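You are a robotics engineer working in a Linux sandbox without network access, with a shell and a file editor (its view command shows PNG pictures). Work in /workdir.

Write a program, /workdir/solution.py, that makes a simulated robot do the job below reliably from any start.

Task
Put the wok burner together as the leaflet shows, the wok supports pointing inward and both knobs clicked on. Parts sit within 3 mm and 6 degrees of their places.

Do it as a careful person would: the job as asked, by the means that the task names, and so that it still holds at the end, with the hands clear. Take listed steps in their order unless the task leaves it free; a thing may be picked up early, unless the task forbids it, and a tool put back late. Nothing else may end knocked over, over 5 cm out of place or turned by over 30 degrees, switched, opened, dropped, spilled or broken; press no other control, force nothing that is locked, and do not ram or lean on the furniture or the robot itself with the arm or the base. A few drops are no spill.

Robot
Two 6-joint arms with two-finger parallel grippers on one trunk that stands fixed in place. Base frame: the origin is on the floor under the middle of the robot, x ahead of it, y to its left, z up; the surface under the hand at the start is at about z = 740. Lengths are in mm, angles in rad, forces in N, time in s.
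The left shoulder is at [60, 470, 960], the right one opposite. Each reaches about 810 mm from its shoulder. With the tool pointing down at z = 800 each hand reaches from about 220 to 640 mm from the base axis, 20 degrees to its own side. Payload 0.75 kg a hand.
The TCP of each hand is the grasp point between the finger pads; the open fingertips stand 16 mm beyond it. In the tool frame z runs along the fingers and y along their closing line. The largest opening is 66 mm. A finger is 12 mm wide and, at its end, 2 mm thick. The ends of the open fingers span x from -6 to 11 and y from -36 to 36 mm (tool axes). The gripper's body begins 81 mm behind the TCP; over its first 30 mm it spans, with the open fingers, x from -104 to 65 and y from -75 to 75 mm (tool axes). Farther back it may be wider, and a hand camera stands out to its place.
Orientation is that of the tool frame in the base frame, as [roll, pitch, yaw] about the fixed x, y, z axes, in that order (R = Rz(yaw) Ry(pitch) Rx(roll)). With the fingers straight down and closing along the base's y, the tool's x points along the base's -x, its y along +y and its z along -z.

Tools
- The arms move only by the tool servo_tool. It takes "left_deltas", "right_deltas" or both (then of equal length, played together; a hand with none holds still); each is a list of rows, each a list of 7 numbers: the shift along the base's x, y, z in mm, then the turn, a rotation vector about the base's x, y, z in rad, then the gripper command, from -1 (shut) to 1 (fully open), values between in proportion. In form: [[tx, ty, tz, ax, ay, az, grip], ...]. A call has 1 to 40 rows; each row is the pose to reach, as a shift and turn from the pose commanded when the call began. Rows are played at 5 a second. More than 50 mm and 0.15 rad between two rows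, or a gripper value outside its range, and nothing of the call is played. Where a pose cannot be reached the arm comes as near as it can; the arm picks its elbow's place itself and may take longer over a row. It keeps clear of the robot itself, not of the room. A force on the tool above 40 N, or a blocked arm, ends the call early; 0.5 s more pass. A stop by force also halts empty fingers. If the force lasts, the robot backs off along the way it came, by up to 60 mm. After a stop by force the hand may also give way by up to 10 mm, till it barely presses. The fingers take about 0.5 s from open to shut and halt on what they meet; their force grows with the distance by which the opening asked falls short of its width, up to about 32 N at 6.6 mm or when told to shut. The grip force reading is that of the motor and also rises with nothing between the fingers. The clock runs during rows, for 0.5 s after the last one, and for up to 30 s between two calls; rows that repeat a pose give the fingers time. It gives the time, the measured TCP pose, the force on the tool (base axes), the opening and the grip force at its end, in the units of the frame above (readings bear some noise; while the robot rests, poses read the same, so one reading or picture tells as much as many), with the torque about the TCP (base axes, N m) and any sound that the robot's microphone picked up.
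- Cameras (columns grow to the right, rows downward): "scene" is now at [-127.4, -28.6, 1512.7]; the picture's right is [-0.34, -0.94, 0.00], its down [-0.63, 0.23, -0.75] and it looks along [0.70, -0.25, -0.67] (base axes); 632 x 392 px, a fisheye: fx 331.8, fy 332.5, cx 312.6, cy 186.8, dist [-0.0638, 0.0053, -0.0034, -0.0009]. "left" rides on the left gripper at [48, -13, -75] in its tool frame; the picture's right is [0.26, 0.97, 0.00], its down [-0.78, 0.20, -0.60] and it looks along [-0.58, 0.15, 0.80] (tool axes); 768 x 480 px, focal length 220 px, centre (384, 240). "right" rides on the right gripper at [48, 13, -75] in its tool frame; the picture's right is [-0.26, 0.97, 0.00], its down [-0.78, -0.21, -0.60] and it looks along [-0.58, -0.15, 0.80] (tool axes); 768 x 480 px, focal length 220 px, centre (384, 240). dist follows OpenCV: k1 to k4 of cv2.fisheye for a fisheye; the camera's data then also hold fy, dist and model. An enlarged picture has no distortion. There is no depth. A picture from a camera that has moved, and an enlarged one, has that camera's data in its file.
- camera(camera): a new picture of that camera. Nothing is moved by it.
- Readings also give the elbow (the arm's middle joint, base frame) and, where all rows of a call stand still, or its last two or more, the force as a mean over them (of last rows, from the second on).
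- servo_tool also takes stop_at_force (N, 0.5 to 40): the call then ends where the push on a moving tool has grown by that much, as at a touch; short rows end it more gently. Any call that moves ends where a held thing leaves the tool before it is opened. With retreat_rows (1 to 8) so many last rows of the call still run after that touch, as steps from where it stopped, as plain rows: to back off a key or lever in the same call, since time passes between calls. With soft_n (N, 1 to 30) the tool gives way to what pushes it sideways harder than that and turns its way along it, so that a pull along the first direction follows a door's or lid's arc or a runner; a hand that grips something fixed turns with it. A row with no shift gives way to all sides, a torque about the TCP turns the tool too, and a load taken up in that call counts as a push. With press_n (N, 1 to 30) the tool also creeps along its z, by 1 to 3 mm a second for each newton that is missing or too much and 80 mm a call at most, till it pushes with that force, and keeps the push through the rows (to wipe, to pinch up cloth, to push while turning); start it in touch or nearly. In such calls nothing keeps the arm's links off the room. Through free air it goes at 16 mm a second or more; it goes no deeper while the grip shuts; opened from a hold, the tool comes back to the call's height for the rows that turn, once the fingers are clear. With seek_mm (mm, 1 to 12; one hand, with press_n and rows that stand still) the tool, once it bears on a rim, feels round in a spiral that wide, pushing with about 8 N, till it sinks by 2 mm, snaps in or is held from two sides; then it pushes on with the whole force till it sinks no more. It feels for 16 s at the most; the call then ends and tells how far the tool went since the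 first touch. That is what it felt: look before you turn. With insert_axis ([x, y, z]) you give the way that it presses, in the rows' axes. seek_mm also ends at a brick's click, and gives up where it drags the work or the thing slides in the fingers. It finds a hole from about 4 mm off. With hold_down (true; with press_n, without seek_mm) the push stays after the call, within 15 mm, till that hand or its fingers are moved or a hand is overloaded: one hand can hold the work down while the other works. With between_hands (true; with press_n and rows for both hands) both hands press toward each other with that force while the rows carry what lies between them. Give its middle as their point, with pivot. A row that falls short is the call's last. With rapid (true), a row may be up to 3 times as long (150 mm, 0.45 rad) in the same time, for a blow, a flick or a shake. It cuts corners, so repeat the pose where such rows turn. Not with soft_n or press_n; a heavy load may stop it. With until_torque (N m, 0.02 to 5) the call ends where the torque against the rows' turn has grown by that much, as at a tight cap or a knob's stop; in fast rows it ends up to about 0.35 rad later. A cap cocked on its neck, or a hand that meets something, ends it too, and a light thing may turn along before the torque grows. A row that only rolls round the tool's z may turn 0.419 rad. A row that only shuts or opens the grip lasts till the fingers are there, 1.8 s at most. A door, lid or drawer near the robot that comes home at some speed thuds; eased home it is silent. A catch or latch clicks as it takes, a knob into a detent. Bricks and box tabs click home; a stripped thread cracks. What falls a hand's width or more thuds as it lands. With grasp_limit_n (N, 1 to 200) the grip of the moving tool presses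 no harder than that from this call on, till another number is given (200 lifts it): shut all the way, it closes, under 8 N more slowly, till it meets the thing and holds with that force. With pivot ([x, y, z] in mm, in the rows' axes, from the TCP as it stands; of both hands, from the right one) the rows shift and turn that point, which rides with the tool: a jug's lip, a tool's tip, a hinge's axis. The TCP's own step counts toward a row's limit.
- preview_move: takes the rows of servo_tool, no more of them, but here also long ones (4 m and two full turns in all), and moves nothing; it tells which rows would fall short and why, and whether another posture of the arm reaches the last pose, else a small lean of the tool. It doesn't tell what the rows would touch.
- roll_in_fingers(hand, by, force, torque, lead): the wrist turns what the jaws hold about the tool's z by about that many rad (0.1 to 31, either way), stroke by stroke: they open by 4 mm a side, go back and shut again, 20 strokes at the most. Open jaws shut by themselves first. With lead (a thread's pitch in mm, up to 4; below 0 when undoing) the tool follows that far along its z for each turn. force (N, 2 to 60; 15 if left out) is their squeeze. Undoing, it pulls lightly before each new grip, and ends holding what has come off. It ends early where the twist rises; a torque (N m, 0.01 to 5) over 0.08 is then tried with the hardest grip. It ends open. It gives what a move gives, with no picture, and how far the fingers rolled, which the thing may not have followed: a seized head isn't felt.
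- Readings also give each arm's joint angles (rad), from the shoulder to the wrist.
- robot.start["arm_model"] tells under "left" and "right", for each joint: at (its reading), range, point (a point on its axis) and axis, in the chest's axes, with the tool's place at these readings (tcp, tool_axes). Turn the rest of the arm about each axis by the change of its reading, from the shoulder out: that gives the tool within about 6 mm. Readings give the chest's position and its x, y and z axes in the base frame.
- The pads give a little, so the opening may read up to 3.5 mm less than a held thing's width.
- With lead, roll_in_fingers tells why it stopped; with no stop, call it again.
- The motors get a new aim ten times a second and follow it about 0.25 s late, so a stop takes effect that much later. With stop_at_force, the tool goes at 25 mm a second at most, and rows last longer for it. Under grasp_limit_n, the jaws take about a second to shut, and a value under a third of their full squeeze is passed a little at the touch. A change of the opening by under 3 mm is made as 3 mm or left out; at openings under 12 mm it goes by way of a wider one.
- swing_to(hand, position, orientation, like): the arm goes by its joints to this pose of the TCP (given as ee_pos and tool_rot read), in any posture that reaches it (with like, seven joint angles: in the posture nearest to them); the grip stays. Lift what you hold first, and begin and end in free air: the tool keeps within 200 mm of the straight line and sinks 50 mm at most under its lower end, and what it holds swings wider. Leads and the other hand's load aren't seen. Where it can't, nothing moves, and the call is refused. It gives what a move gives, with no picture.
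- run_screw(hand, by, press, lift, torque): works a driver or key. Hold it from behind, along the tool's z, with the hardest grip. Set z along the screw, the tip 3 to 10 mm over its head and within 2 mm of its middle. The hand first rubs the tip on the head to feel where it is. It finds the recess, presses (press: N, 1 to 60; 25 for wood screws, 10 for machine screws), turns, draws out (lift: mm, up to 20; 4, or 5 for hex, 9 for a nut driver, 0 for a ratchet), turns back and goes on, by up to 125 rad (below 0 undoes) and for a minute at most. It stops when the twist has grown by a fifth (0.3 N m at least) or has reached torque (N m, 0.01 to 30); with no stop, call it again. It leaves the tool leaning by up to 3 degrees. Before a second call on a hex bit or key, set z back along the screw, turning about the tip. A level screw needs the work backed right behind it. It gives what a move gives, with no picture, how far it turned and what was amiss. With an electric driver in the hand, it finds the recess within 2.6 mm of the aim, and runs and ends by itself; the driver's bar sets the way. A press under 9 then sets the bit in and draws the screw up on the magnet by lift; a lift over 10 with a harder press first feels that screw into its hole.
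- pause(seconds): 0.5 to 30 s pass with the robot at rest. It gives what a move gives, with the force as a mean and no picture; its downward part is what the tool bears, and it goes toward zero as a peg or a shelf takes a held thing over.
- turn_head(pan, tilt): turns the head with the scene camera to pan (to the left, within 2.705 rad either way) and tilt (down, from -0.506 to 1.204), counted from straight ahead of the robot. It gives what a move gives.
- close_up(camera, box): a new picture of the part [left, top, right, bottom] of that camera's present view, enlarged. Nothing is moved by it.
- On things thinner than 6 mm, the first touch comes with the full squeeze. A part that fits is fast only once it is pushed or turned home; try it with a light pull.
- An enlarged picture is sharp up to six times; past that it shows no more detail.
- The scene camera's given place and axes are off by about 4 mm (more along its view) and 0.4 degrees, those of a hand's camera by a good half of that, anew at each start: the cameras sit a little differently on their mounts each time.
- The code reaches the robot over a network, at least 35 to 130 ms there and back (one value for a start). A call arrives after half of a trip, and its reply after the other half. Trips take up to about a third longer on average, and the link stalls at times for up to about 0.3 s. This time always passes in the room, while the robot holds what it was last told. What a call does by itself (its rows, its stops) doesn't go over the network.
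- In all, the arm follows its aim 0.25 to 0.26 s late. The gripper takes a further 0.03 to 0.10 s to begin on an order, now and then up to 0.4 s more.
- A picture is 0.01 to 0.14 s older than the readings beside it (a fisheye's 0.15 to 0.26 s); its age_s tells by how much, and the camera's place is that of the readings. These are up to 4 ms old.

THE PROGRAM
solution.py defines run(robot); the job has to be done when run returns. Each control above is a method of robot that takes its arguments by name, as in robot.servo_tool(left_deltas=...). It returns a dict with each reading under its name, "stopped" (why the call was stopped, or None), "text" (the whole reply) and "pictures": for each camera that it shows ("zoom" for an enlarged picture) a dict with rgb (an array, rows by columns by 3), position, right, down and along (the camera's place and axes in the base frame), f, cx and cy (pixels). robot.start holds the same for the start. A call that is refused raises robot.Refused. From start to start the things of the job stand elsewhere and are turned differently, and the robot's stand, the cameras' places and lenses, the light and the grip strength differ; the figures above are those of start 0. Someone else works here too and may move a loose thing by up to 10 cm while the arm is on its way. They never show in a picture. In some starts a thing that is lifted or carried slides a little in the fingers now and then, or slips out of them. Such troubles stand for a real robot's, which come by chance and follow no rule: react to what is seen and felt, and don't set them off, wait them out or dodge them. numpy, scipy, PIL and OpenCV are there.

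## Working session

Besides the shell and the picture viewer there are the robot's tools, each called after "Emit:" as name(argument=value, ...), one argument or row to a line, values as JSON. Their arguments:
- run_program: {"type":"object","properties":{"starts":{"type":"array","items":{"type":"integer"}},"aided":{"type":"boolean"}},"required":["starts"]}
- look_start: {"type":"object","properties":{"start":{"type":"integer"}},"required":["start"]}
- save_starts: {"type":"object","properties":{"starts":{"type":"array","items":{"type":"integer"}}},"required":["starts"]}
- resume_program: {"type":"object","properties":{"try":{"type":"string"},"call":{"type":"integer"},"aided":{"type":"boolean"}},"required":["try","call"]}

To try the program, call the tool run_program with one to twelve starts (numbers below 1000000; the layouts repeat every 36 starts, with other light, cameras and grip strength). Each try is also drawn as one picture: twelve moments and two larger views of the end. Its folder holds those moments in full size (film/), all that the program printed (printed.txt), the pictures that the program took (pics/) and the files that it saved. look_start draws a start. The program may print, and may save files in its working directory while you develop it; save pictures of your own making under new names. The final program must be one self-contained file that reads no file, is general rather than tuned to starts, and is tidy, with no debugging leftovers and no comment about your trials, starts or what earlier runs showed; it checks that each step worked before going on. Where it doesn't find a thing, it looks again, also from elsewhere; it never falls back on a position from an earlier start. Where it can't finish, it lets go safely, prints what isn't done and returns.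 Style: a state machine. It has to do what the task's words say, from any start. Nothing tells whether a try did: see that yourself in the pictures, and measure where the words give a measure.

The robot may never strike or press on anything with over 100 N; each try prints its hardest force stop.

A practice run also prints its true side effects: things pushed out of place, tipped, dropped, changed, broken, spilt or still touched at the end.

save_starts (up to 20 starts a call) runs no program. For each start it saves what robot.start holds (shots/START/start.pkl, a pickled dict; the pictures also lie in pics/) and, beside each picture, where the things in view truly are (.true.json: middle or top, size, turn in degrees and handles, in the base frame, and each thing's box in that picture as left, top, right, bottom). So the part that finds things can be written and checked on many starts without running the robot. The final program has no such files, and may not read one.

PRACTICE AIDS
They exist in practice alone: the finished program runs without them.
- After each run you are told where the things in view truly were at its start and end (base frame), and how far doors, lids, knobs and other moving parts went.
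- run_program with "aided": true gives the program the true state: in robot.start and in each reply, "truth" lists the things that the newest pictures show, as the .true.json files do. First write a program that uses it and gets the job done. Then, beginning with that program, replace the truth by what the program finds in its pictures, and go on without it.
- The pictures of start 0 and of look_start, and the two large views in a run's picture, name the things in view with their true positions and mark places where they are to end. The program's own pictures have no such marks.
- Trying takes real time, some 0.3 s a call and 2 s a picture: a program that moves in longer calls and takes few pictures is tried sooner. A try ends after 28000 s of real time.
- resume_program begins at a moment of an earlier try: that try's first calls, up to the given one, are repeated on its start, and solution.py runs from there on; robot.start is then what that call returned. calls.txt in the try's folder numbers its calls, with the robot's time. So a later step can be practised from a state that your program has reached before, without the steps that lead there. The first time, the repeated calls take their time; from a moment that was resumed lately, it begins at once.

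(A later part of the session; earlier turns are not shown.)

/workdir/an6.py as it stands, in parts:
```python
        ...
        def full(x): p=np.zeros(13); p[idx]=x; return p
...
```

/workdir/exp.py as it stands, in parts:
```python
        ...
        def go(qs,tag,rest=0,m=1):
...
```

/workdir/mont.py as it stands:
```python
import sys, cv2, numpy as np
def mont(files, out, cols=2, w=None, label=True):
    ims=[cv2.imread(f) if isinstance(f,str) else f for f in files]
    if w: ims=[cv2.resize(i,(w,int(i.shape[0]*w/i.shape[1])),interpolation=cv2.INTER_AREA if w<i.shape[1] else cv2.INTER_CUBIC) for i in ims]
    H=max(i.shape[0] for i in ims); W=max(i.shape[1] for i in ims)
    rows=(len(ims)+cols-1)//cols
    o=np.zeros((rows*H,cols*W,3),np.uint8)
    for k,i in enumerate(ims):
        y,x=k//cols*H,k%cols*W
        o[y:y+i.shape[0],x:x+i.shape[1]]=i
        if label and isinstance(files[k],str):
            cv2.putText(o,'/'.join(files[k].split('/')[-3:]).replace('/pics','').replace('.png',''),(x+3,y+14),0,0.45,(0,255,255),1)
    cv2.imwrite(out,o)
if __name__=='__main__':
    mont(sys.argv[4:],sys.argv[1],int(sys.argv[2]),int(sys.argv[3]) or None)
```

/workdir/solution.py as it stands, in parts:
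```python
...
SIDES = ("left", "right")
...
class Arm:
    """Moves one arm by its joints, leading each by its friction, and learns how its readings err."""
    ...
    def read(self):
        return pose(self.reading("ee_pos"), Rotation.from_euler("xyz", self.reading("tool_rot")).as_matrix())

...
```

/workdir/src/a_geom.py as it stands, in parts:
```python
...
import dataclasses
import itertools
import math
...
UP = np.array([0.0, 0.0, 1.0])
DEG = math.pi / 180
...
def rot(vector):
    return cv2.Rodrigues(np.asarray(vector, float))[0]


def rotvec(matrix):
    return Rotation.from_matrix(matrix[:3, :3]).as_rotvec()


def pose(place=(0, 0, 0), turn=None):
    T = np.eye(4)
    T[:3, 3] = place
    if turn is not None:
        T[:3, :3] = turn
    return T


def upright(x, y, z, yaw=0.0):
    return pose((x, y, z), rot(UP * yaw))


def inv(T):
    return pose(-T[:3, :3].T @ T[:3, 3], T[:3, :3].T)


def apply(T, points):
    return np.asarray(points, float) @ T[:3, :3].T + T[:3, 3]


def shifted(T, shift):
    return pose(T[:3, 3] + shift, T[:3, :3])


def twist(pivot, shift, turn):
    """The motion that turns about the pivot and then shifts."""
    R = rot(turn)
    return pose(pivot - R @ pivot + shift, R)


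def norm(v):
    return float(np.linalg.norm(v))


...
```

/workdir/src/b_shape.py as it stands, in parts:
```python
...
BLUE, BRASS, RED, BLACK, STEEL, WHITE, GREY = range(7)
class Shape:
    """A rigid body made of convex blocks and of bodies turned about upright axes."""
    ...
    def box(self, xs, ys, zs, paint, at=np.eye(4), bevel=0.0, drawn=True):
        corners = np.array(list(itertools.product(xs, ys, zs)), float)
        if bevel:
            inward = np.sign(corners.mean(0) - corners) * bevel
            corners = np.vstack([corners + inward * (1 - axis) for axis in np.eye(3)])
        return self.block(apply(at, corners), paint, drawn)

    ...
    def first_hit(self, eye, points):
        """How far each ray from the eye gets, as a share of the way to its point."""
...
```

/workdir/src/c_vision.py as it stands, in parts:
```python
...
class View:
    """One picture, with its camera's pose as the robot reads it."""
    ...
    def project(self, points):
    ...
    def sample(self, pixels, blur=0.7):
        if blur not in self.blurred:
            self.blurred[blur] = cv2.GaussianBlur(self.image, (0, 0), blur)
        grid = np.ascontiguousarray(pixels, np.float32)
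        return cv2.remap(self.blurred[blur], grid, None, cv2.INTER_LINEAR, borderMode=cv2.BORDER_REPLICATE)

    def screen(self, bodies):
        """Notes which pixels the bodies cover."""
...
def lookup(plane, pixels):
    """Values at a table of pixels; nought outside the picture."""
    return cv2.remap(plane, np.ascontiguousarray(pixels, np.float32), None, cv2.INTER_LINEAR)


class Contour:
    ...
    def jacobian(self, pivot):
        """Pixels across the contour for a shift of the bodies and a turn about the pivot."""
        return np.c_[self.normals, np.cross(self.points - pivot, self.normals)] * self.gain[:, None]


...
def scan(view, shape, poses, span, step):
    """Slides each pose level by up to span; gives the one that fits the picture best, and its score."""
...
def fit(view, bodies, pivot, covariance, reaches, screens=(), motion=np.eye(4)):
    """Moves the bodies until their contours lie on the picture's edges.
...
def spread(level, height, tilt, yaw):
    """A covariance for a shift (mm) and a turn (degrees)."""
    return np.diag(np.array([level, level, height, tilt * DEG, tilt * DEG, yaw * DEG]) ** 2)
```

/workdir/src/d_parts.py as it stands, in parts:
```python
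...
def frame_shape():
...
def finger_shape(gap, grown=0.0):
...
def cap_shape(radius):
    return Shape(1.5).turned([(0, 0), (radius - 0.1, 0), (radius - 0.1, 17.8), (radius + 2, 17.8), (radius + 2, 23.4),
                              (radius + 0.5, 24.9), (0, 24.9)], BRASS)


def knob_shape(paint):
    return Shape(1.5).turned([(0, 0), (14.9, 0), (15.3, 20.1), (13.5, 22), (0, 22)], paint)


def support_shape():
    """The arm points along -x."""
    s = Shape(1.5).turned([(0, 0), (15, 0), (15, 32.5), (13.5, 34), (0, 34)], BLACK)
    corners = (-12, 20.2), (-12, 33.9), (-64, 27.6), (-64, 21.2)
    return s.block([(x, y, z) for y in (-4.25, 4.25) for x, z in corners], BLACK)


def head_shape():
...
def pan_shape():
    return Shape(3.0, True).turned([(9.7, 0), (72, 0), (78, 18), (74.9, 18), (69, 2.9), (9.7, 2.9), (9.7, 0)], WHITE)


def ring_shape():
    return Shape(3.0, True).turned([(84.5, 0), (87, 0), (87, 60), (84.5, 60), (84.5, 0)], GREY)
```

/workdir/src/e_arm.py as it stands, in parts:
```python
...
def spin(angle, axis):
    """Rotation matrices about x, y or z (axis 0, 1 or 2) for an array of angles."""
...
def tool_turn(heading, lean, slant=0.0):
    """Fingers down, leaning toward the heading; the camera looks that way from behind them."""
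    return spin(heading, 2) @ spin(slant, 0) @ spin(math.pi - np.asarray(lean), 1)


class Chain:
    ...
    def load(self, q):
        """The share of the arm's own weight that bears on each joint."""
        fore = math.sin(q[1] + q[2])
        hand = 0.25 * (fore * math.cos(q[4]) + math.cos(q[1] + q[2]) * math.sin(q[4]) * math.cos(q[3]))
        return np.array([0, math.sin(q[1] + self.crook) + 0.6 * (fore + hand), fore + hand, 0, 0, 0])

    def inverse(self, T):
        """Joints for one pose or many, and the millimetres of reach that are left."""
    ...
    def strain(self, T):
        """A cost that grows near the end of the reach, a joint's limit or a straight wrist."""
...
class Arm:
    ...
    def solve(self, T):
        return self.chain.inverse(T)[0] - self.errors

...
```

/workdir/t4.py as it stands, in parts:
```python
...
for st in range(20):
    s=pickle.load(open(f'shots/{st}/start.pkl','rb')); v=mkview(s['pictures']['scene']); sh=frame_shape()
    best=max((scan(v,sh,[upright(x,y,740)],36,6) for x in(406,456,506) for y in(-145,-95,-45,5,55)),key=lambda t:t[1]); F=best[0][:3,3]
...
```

```bash
cd /workdir && cat >> src/d_parts.py <<'EOF'


def leaflet_shape():
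    """An A3 board that leans back, seen from the middle of its foot."""
    s = Shape(8.0, True).box((0, 4), (-210, 210), (0, 297), WHITE, pose(turn=rot((0, 23 * DEG, 0))))
    return s.box((20, 130), (-200, 200), (0, 40), WHITE, drawn=False)


@dataclasses.dataclass(eq=False)
class Kind:
    name: str
    shape: Shape
    count: int = 1
    height: float = 0.0
    radius: float = 0.0       # of the circle that it takes up on the table
    turns: int = 0            # how often it looks the same in a full turn; 0 if round
    entry: float = 0.0        # how high above its seat it meets what takes it
    width: float = 0.0        # between the fingers
    hold: float = 0.0         # the height at which it is gripped
    pad: float = 4.0          # how far beyond the TCP the fingers touch it
    wall: float = 0.0         # the radius of the wall that is gripped, if it is not taken across its middle
    slant: float = 0.0        # of that wall

    @property
    def grip_point(self):
        return np.array([2.5, 0.0, self.pad])

    def yaws(self, step):
        period = 2 * math.pi / self.turns if self.turns else step
        return np.arange(round(period / step)) * step


FRAME = Kind("frame", frame_shape(), height=90, radius=145, turns=1)
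LEAFLET = Kind("leaflet", leaflet_shape(), height=275, radius=250, turns=1)
PAN = Kind("drip pan", pan_shape(), 1, 18, 78, 0, entry=32.3, width=3, hold=13, pad=9.5, wall=74.5, slant=21 * DEG)
HEAD = Kind("burner head", head_shape(), 1, 55, 57, 6, entry=29.3, width=16, hold=49, pad=9)
LARGE_CAP = Kind("large cap", cap_shape(15), 1, 25, 17, 0, entry=17, width=34, hold=20)
SMALL_CAP = Kind("small cap", cap_shape(11), 6, 25, 13, 0, entry=17, width=26, hold=20)
RING = Kind("wind ring", ring_shape(), 1, 60, 87, 0, entry=19, width=2.5, hold=49, wall=85.7)
SUPPORT = Kind("wok support", support_shape(), 4, 34, 65, 1, entry=18.7, width=30, hold=24)
RED_KNOB = Kind("red knob", knob_shape(RED), 1, 22, 16, 0, entry=15, width=31, hold=16, pad=7)
BLACK_KNOB = Kind("black knob", knob_shape(BLACK), 1, 22, 16, 0, entry=15, width=31, hold=16, pad=7)
STEPS = (PAN, HEAD, LARGE_CAP, SMALL_CAP, RING, SUPPORT, RED_KNOB, BLACK_KNOB)    # in the leaflet's order


class Thing:
    def __init__(self, kind, T):
        self.kind, self.pose = kind, T
        self.seat = None                  # the number of its seat, once it is in place

    @property
    def middle(self):
        return apply(self.pose, UP * self.kind.height / 2)

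    @property
    def body(self):
        return self.kind.shape, self.pose

    def bounds(self, margin):
        """Points round it, to aim a camera by."""
        radius, angles = self.kind.radius + margin, np.arange(8) * math.pi / 4
        return apply(self.pose, [(radius * math.cos(a), radius * math.sin(a), z)
                                 for a in angles for z in (-margin / 2, self.kind.height + margin / 2)])
EOF
cat > src/f_eyes.py <<'EOF'


# ---------------------------------------------------------------- the cameras

TABLE = 740.0


def table_colour(view, middle, half):
    """The colour of the bare table round a place, from a view with untouched colours."""
    marks = np.linspace(-half, half, 40)
    pixels = view.project([[(middle[0] + x, middle[1] + y, TABLE) for x in marks] for y in marks])
    colours = view.sample(pixels)[lookup(view.clear, pixels) > 0.9]
    light = colours.sum(1)
    low, high = np.percentile(light, (50, 85))
    return colours[(light >= low) & (light <= high)].mean(0)


def enlargement(lens, points):
    """The box of a camera's picture that takes in the points."""
    pixels = np.clip(lens.project(points), 0, lens.size - 1)
    low, high = pixels.min(0), pixels.max(0)
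    shape = lens.size if lens.dist is None else np.full(2, lens.size.min())
    half = shape / 2 * np.clip(((high - low) / shape).max(), 0.17, 0.99)
    middle = np.clip((low + high) / 2, half, lens.size - half)
    return np.r_[middle - half, middle + half].tolist()


class HandCamera:
    """Takes a hand's pictures, and learns from what they show where the hand really is."""

    def __init__(self, arm):
        self.arm = arm
        self.lens = View(arm.robot.start["pictures"][arm.side], (1, 1, 1))
        self.given = self.mount = inv(arm.read) @ self.lens.pose
        self.white = np.ones(3)
        self.last_joints = arm.joints

    @property
    def fingers(self):
        return finger_shape(self.arm.gap, 1.0), self.arm.tool

    def take(self, points=None):
        """A new picture, enlarged to take in the points if there are any."""
        arm = self.arm
        if points is None:
            picture = arm.robot.camera(camera=arm.side)["pictures"][arm.side]
        else:
            self.lens.pose = arm.tool @ self.mount
            picture = arm.robot.close_up(camera=arm.side, box=enlargement(self.lens, points))["pictures"]["zoom"]
        view = View(picture, self.white)
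        arm.read = view.pose @ inv(self.given)
        view.pose = arm.tool @ self.mount
        view.screen([self.fingers])
        view.image /= np.clip(np.percentile(view.image[::6, ::6].mean(2), 85), 0.45, 1.1)
        travel = min(norm(arm.joints - self.last_joints), 1.0)
        arm.doubt = arm.doubt + np.eye(6) * (0.001 + 0.004 * travel) ** 2
        self.last_joints = arm.joints
        return view

    def adjust(self, place):
        """Takes the table's colour from round a place, and the camera's true mount from the fingers."""
        picture = self.arm.robot.camera(camera=self.arm.side)["pictures"][self.arm.side]
        view = View(picture, (1, 1, 1))
        view.screen([self.fingers])
        self.white = table_colour(view, place, 150)
        view = View(picture, self.white)
        view.pose = self.given
        match = fit(view, [(finger_shape(self.arm.gap), np.eye(4))], view.eye, spread(1.5, 1.5, 0.15, 0.15), (4, 2, 1.4))
        if match.quality > 0.3:
            self.mount = inv(match.motion) @ self.given

    def locate(self, view, thing, looseness, screens=(), span=0.0, yaws=(0.0,), least=0.3):
        """Fits the thing to the view, and shares the difference between its pose and the arm's errors."""
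        arm, pivot, shape = self.arm, thing.middle, thing.kind.shape
        screens = [self.fingers, *screens]
        J = arm.chain.jacobian(arm.joints + arm.errors, pivot)
        covariance = J @ arm.doubt @ J.T + looseness
        motion, step = np.eye(4), max(2.5, span / 12)
        if span:
            motion = scan(view, shape, [thing.pose @ upright(0, 0, 0, yaw) for yaw in yaws], span, step)[0]
            motion = motion @ inv(thing.pose)
        match = fit(view, [thing.body], pivot, covariance, (2 * step, step, 1.2, 0.8), screens, motion)
        if match.quality < least:
            return 0.0
        share = looseness @ np.linalg.solve(covariance, np.r_[apply(match.motion, pivot) - pivot, rotvec(match.motion)])
        moved = twist(pivot, share[:3], share[3:])
        arm.errors = arm.chain.inverse(moved @ inv(match.motion) @ arm.tool)[0] - arm.joints
        blend = covariance + np.linalg.inv(match.information + 1e-6 * np.eye(6))
        arm.doubt = arm.doubt - arm.doubt @ J.T @ np.linalg.solve(blend, J @ arm.doubt)
        view.pose = arm.tool @ self.mount
        thing.pose = moved @ thing.pose
        return match.quality

    def measure(self, view, kind, grasp, looseness, screens=()):
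        """How a held part lies in the fingers: the tool's pose in the part's frame, and how well that fits."""
        tool = self.arm.tool
        part = tool @ inv(grasp)
        match = fit(view, [(kind.shape, part)], apply(tool, kind.grip_point), looseness, (6, 3, 1.2, 0.8),
                    [self.fingers, *screens])
        return inv(match.motion @ part) @ tool, match.quality
EOF
cat > src/g_plan.py <<'EOF'


# ---------------------------------------------------------------- planning

HEADINGS = np.arange(36) * 10 * DEG
LEANS = np.arange(-20, 51, 5) * DEG
HOVER = 45.0          # how high above a grip the hand first looks


def gripper_points(opening):
    """Points on the skin of the fingers, the gripper's body and the camera, in tool axes."""
    points = []
    for z in (16, 11, 6, 0, -7, -15, -24, -34, -45, -56, -68):
        share = min((16 - z) / 61, 1.0)
        back, front, thick = -2 - 12 * share, 9.5 + 13 * share + 9 * (z < -40), 2 + 22 * share
        points += [(x, side * (opening / 2 + y), z) for side in (-1, 1) for y in (0, thick / 2, thick)
                   for x in np.linspace(back, front, 3)]
    points += [(x, y, -81) for x in np.linspace(-104, 65, 12) for y in np.linspace(-75, 75, 11)]
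    points += [(x, y, -68) for x in (40, 55, 70) for y in np.linspace(-36, 36, 5)]
    points += [(x, y, z) for x in (-104, 70) for y in (-75, -25, 25, 75) for z in (-111, -150)]
    return np.array(points)


class Relief:
    """The heights of the table and of what stands on it."""

    def __init__(self, things, cell=2.0, corner=(100, -800), size=(900, 1500), margins=(2, 6, 10)):
        self.cell, self.corner = cell, np.array(corner, float)
        heights = np.full((int(size[0] / cell), int(size[1] / cell)), TABLE, np.float32)
        for thing in things:
            reach = max(thing.kind.radius, thing.kind.height) + 10
            low, high = self.cells(thing.pose[:2, 3] + [[-reach], [reach]], heights.shape)
            patch = heights[low[0]:high[0], low[1]:high[1]]
            patch[:] = np.maximum(patch, self.tops(thing, tuple(low), tuple(high)))
        discs = [cv2.getStructuringElement(cv2.MORPH_ELLIPSE, (2 * int(m / cell) + 1,) * 2) for m in margins]
        self.layers = [cv2.dilate(heights, disc) for disc in discs]

    def cells(self, places, shape):
        return np.clip(np.rint((places - self.corner) / self.cell).astype(int), 0, np.array(shape) - 1)

    def tops(self, thing, low, high):
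        key = thing.pose.tobytes(), self.cell, low, high
        if thing.drawn[0] != key:
            xy = np.moveaxis(np.mgrid[low[0]:high[0], low[1]:high[1]], 0, -1) * self.cell + self.corner
            eye, back = thing.pose[:3, 3] + UP * 1e5, inv(thing.pose)
            feet = np.c_[xy.reshape(-1, 2), np.full(xy.size // 2, TABLE)]
            hits = np.minimum(thing.kind.shape.first_hit(apply(back, eye), apply(back, feet)), 1)
            thing.drawn = key, (eye[2] + hits * (TABLE - eye[2])).reshape(xy.shape[:2])
        return thing.drawn[1]

    def headroom(self, points):
        """For each margin, how far the lowest of each row of points stays above everything."""
        i, j = np.moveaxis(self.cells(points[..., :2], self.layers[0].shape), -1, 0)
        return [(points[..., 2] - layer[i, j]).min(-1) for layer in self.layers]


def spread_points(poses, points):
    return points @ np.swapaxes(poses[..., :3, :3], -1, -2) + poses[..., None, :3, 3]


@functools.lru_cache(maxsize=None)
def grasps(kind):
    """Tool poses in the part's frame, by lean (and side, for a wall) and heading, and their own costs."""
    sides = (-1, 1) if kind.wall else (0,)
    side, lean, heading = (a.reshape(-1, len(HEADINGS)) for a in np.meshgrid(sides, LEANS, HEADINGS, indexing="ij"))
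    G = np.tile(np.eye(4), side.shape + (1, 1))
    G[..., :3, :3] = tool_turn(heading, lean, -side * kind.slant)
    G[..., :3, 3] = (spin(heading, 2)[..., 1] * (side * kind.wall)[..., None] + UP * kind.hold
                     - G[..., :3, :3] @ kind.grip_point)
    cost = ((lean - 10 * DEG) / (28 * DEG)) ** 2
    if kind.turns:
        own = Relief([Thing(kind, upright(0, 0, TABLE))], 1.0, (-100, -100), (200, 200), (1, 3))
        touch, near = own.headroom(spread_points(G, gripper_points(kind.width + 8)) + UP * TABLE)
        cost = np.where(touch > 0.5, cost + 0.7 * (near < 0.5), np.inf)
    return G, cost


def toil(arm, poses, relief, opening):
    """The cost of having the tool at each pose, and of getting there from above."""
    cost = np.maximum(arm.chain.strain(poses), arm.chain.strain(shifted(poses, UP * 70)))
    fine = np.isfinite(cost)
    touch, near, wide = relief.headroom(spread_points(poses[fine], gripper_points(opening)))
    cost[fine] += np.where(touch > 2, 1.5 * (near < 2) + 0.5 * (wide < 2), np.inf)
    return cost


def openings(kind):
    """How wide the fingers are to take the part, and to let it go."""
    return (kind.width + 12,) * 2 if kind.wall else (kind.width + 20, kind.width + 7)


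def symmetric(kind, T):
    """The poses in which the part looks as it does at T."""
    return [T @ upright(0, 0, 0, 2 * math.pi * k / kind.turns) for k in range(kind.turns)] if kind.turns else [T]


def taking_costs(arm, kind, T, relief):
    G, cost = grasps(kind)
    return cost + toil(arm, T @ G, relief, openings(kind)[0])


def putting_costs(arm, kind, T, relief):
    """For each grasp, the least cost of putting the part at T in any turn that looks the same."""
    cost = toil(arm, T @ grasps(kind)[0], relief, openings(kind)[1])
    repeats = kind.turns or len(HEADINGS)
    return np.tile(cost.reshape(len(cost), repeats, -1).min(1), repeats)
EOF
python3 - <<'EOF'
s=open('/workdir/src/a_geom.py').read()
s=s.replace('import itertools','import functools\nimport itertools')
s=s.replace('''    return pose(T[:3, 3] + shift, T[:3, :3])''','''    T = T.copy()
    T[..., :3, 3] += shift
    return T''')
open('/workdir/src/a_geom.py','w').write(s)
s=open('/workdir/src/d_parts.py').read()
s=s.replace("""once it is in place
""","""once it is in place
        self.drawn = None, None           # its heights as last drawn into a relief
""")
open('/workdir/src/d_parts.py','w').write(s)
EOF
cat >> dev.py <<'EOF'
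NAMES={'enamel drip pan':PAN,'burner head':HEAD,'small flame cap':SMALL_CAP,'large flame cap':LARGE_CAP,'wind ring':RING,'wok support':SUPPORT,'red valve knob':RED_KNOB,'black valve knob':BLACK_KNOB}
def truething(t):
    T=upright(t['centre'][0],t['centre'][1],740,math.radians(t['yaw'])); k=NAMES[t['name']]
    return Thing(k,T@pose((24.5,0,0)) if k is SUPPORT else T)
def truths(st):
    out={}
    for c in ('scene','left','right'):
        d=json.load(open(f'/workdir/shots/{st}/pics/000_{c}.true.json'))
        for t in (d if isinstance(d,list) else d['things']): out[t['name'],tuple(t['centre'])]=t
    return list(out.values())
EOF
cat > t5.py <<'EOF'
from dev import *
FR={0:(456,-95),1:(406,-145),2:(406,-145),3:(506,-45),4:(406,-45),5:(406,-95),6:(456,-95),7:(456,-95),8:(456,5),9:(506,5),10:(456,-95),11:(506,-45),12:(456,5),13:(506,-95),14:(406,-45),15:(456,-145),16:(506,-95),17:(406,-145),18:(406,-145),19:(406,-45)}
class R: pass
for st in range(20):
    r=R(); r.start=pickle.load(open(f'shots/{st}/start.pkl','rb')); arms=[Arm(r,s) for s in SIDES]; t0=time.time()
    tr=truths(st); parts=[truething(t) for t in tr if t['name'] in NAMES]; F=upright(*FR[st],740)
    for t in tr:
        if 'frame' in t['name']: F=upright(t['centre'][0]+16.5,t['centre'][1],740)
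    fixed=[Thing(FRAME,F),Thing(LEAFLET,F@upright(260,0,0))]
    H=F@upright(0,0,28,math.pi/2)
    seats={PAN:[F@upright(0,0,25)],HEAD:[H],LARGE_CAP:[H@upright(0,0,38)],SMALL_CAP:[H@upright(0,0,38,k*math.pi/3)@pose((46,0,0)) for k in range(6)],RING:[F@upright(0,0,25)],
      SUPPORT:[F@upright(0,0,71.3,(k+.5)*math.pi/2)@pose((127.3,0,0)) for k in range(4)],RED_KNOB:[F@upright(-124,34,33)],BLACK_KNOB:[F@upright(-124,-34,33)]}
    line=[]
    for kind in STEPS:
        while True:
            opts=[]
            for p in parts:
                if p.kind is kind and p.seat is None:
                    rel=Relief(fixed+[q for q in parts if q is not p])
                    for a in arms:
                        tk=taking_costs(a,kind,p.pose,rel)
                        for i,S in enumerate(seats[kind]):
                            if any(q.kind is kind and q.seat==i for q in parts): continue
                            c=tk+putting_costs(a,kind,S,rel); j=np.unravel_index(c.argmin(),c.shape); opts.append((c.min(),p,a,i,j,tk.min()))
            if not opts: break
            c,p,a,i,j,tk=min(opts,key=lambda o:o[0])
            line.append('%s%s%.0f:%.1f'%(kind.name.split()[-1][0].upper() if kind not in(LARGE_CAP,) else 'L',a.side[0],math.degrees(LEANS[j[0]%len(LEANS)]),c)+('(%.1f)'%min(o[5] for o in opts if o[1] is p) if c>99 else ''))
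            p.pose,p.seat=seats[kind][i],i
    print(st,F[:2,3].round(),' '.join(line),'%.0fs'%(time.time()-t0),flush=True)
EOF
python3 t5.py
```

```text
0 [456. -95.] Pr10:0.1 Hr30:2.2 Lr15:0.8 Cr15:0.0 Cr15:0.1 Cr5:0.3 Cr0:0.7 Cr10:1.1 Cr20:1.5 Rl35:2.2 Sr5:0.1 Sl10:0.5 Sl-20:inf(inf) Sl-20:inf(3.0) Kl20:1.6 Kl30:3.1 5s
1 [ 406. -145.] Pr5:0.2 Hr15:0.1 Lr-5:0.4 Cr5:0.0 Cr0:0.2 Cr-5:0.4 Cr10:0.8 Cr-5:1.1 Cr-15:1.4 Rl35:3.0 Sr-5:0.4 Sr-10:0.9 Sl-20:inf(0.1) Sl-20:inf(0.6) Kl25:2.3 Kr5:0.2 5s
2 [ 406. -145.] Pr5:0.2 Hr20:0.7 Lr-10:0.5 Cr15:0.2 Cr-5:0.3 Cr-10:0.6 Cr-10:0.9 Cr20:3.3 Rr25:1.5 Sr0:0.3 Sr-5:0.4 Sl10:2.5 Sl-20:inf(0.2) Kl30:2.4 Kl40:4.7 6s
3 [506. -45.] Pr0:0.4 Hl35:2.9 Lr20:1.1 Cr15:0.1 Cr20:0.7 Cr15:1.3 Cr30:2.3 Cr30:2.7 Cr35:3.0 Rl25:1.7 Sl10:0.2 Sr5:0.2 Sr40:5.4 Sl-20:inf(0.2) Kl20:0.7 Kl25:1.9 4s
4 [406. -45.] Pr10:0.2 Hl25:1.1 Lr15:0.9 Cr10:0.0 Cr5:0.1 Cr15:0.1 Cr5:0.9 Cr10:1.0 Cr20:1.5 Rl15:0.2 Sr5:0.4 Sr0:0.5 Sl5:0.5 Sl25:4.9 Kl-10:1.0 Kl25:1.4 8s
5 [406. -95.] Pr5:0.2 Hr30:2.0 Lr0:0.2 Cr5:0.0 Cr0:0.4 Cr10:0.7 Cr-10:1.0 Cr-10:1.4 Cl30:3.3 Rl25:1.0 Sr15:0.4 Sr-5:0.5 Sl5:0.7 Sl-20:inf(2.1) Kl20:1.0 Kl30:2.2 6s
6 [456. -95.] Pr5:0.2 Hr25:1.0 Lr10:0.5 Cr5:0.0 Cr5:0.1 Cr0:0.4 Cr15:0.6 Cr15:1.4 Cl-20:inf(inf) Rl35:2.2 Sr20:0.5 Sr35:4.0 Sl-20:inf(0.5) Sl-20:inf(0.4) Kl20:1.3 Kl30:2.9 6s
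7 [456. -95.] Pr5:0.2 Hl40:3.6 Ll-20:inf(inf) Cr0:0.1 Cr0:0.3 Cr0:0.4 Cr15:0.6 Cr15:1.3 Cr20:1.5 Rl35:2.3 Sr5:0.0 Sl10:0.2 Sr15:8.1 Sl-20:inf(3.2) Kl20:1.8 Kl30:3.0 4s
8 [456.   5.] Pr5:0.2 Hl20:0.9 Lr25:1.0 Cl15:0.1 Cr15:0.3 Cr25:0.9 Cr25:2.0 Cr30:2.6 Rl15:0.1 Sr0:0.3 Sl0:0.3 Sr25:3.9 Sl35:4.8 Kl-5:0.5 Kl15:0.6 6s
9 [506.   5.] Pr5:0.4 Hl30:1.5 Lr30:1.9 Cl15:0.6 Cr20:0.8 Cr20:1.2 Cr35:3.4 Cr35:5.5 Cr35:6.9 Rl20:0.5 Sl10:0.3 Sr15:0.3 Sl-20:inf(0.0) Sl-20:inf(0.1) Kl10:0.7 Kl20:0.8 5s
10 [456. -95.] Pr5:0.2 Hr30:1.7 Lr30:2.8 Cr10:0.0 Cr0:0.3 Cr0:0.4 Cr15:0.8 Cr-10:1.2 Rl30:2.1 Sr10:0.2 Sr5:0.4 Sl-20:inf(0.0) Sl-20:inf(0.0) Kl20:1.6 Kr10:0.2 4s
11 [506. -45.] Pr0:0.3 Hl35:2.8 Lr25:1.3 Cr15:0.1 Cr20:0.4 Cr15:1.2 Cr30:2.2 Cr30:2.6 Cr35:2.9 Rl30:1.9 Sl10:0.1 Sr-5:0.3 Sr30:3.7 Sl-20:inf(0.1) Kl20:1.0 Kl25:1.9 5s
12 [456.   5.] Pr5:0.2 Hl20:0.9 Lr25:1.1 Cr15:0.3 Cr20:0.6 Cr15:2.0 Cr30:2.1 Cr30:2.8 Cr35:2.9 Rl15:0.1 Sr-5:0.3 Sl5:0.4 Sr30:3.1 Sl-20:inf(3.6) Kl0:0.3 Kl15:1.0 8s
13 [506. -95.] Pr10:0.2 Hl45:6.0 Lr15:0.5 Cr10:0.0 Cr10:0.0 Cr10:0.8 Cr15:1.5 Cr20:1.6 Cr25:2.1 Rl40:4.7 Sl15:0.4 Sr20:1.2 Sl-20:inf(inf) Sl-20:inf(0.1) Kl30:1.7 Kl35:3.7 4s
14 [406. -45.] Pr5:0.2 Hl25:1.1 Lr10:0.7 Cr5:0.1 Cr5:0.2 Cr0:0.6 Cr15:0.9 Cr-15:1.8 Cr15:2.0 Rl15:0.2 Sr15:0.2 Sl5:0.4 Sr-10:0.7 Sl25:2.5 Kl0:0.7 Kl25:1.3 5s
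15 [ 456. -145.] Pr5:0.2 Hr25:0.9 Lr-5:0.3 Cr5:0.1 Cr5:0.3 Cr0:0.4 Cr0:0.4 Cr0:0.9 Cr10:1.1 Rl40:5.3 Sr5:0.1 Sr15:0.5 Sl-20:inf(0.3) Sl-20:inf(3.6) Kl30:3.0 Kl45:6.1 5s
16 [506. -95.] Pr10:0.1 Hr40:5.0 Lr15:0.2 Cr5:0.1 Cr5:0.7 Cr15:1.0 Cr15:1.7 Cr25:2.6 Cl-20:inf(4.9) Rl40:4.1 Sr5:0.5 Sl15:0.6 Sl-20:inf(4.0) Sl-20:inf(inf) Kl30:2.0 Kl35:3.7 3s
17 [ 406. -145.] Pr5:0.2 Hr20:0.6 Lr-5:0.4 Cr5:0.0 Cr0:0.1 Cr0:0.4 Cr5:0.5 Cr-5:0.8 Cr15:1.0 Rl35:2.9 Sr-5:0.5 Sl10:0.6 Sr-15:1.4 Sl-20:inf(1.1) Kl30:2.5 Kl40:6.0 5s
18 [ 406. -145.] Pr5:0.2 Hr30:1.9 Lr0:0.1 Cr-5:0.3 Cr-5:0.4 Cr-10:0.7 Cr-10:1.2 Cr-15:1.4 Cr30:2.8 Rl35:2.9 Sr10:0.3 Sr-10:0.7 Sl-20:inf(1.1) Sl-20:inf(0.1) Kl30:2.5 Kl40:5.4 5s
19 [406. -45.] Pr5:0.2 Hl25:1.1 Lr10:0.5 Cr10:0.0 Cr5:0.2 Cr15:0.2 Cr5:0.8 Cr-15:1.8 Cl-20:inf(inf) Rl15:0.2 Sr-5:0.3 Sl0:0.4 Sr-10:1.0 Sl30:3.2 Kl-5:1.0 Kl25:1.3 5s
```

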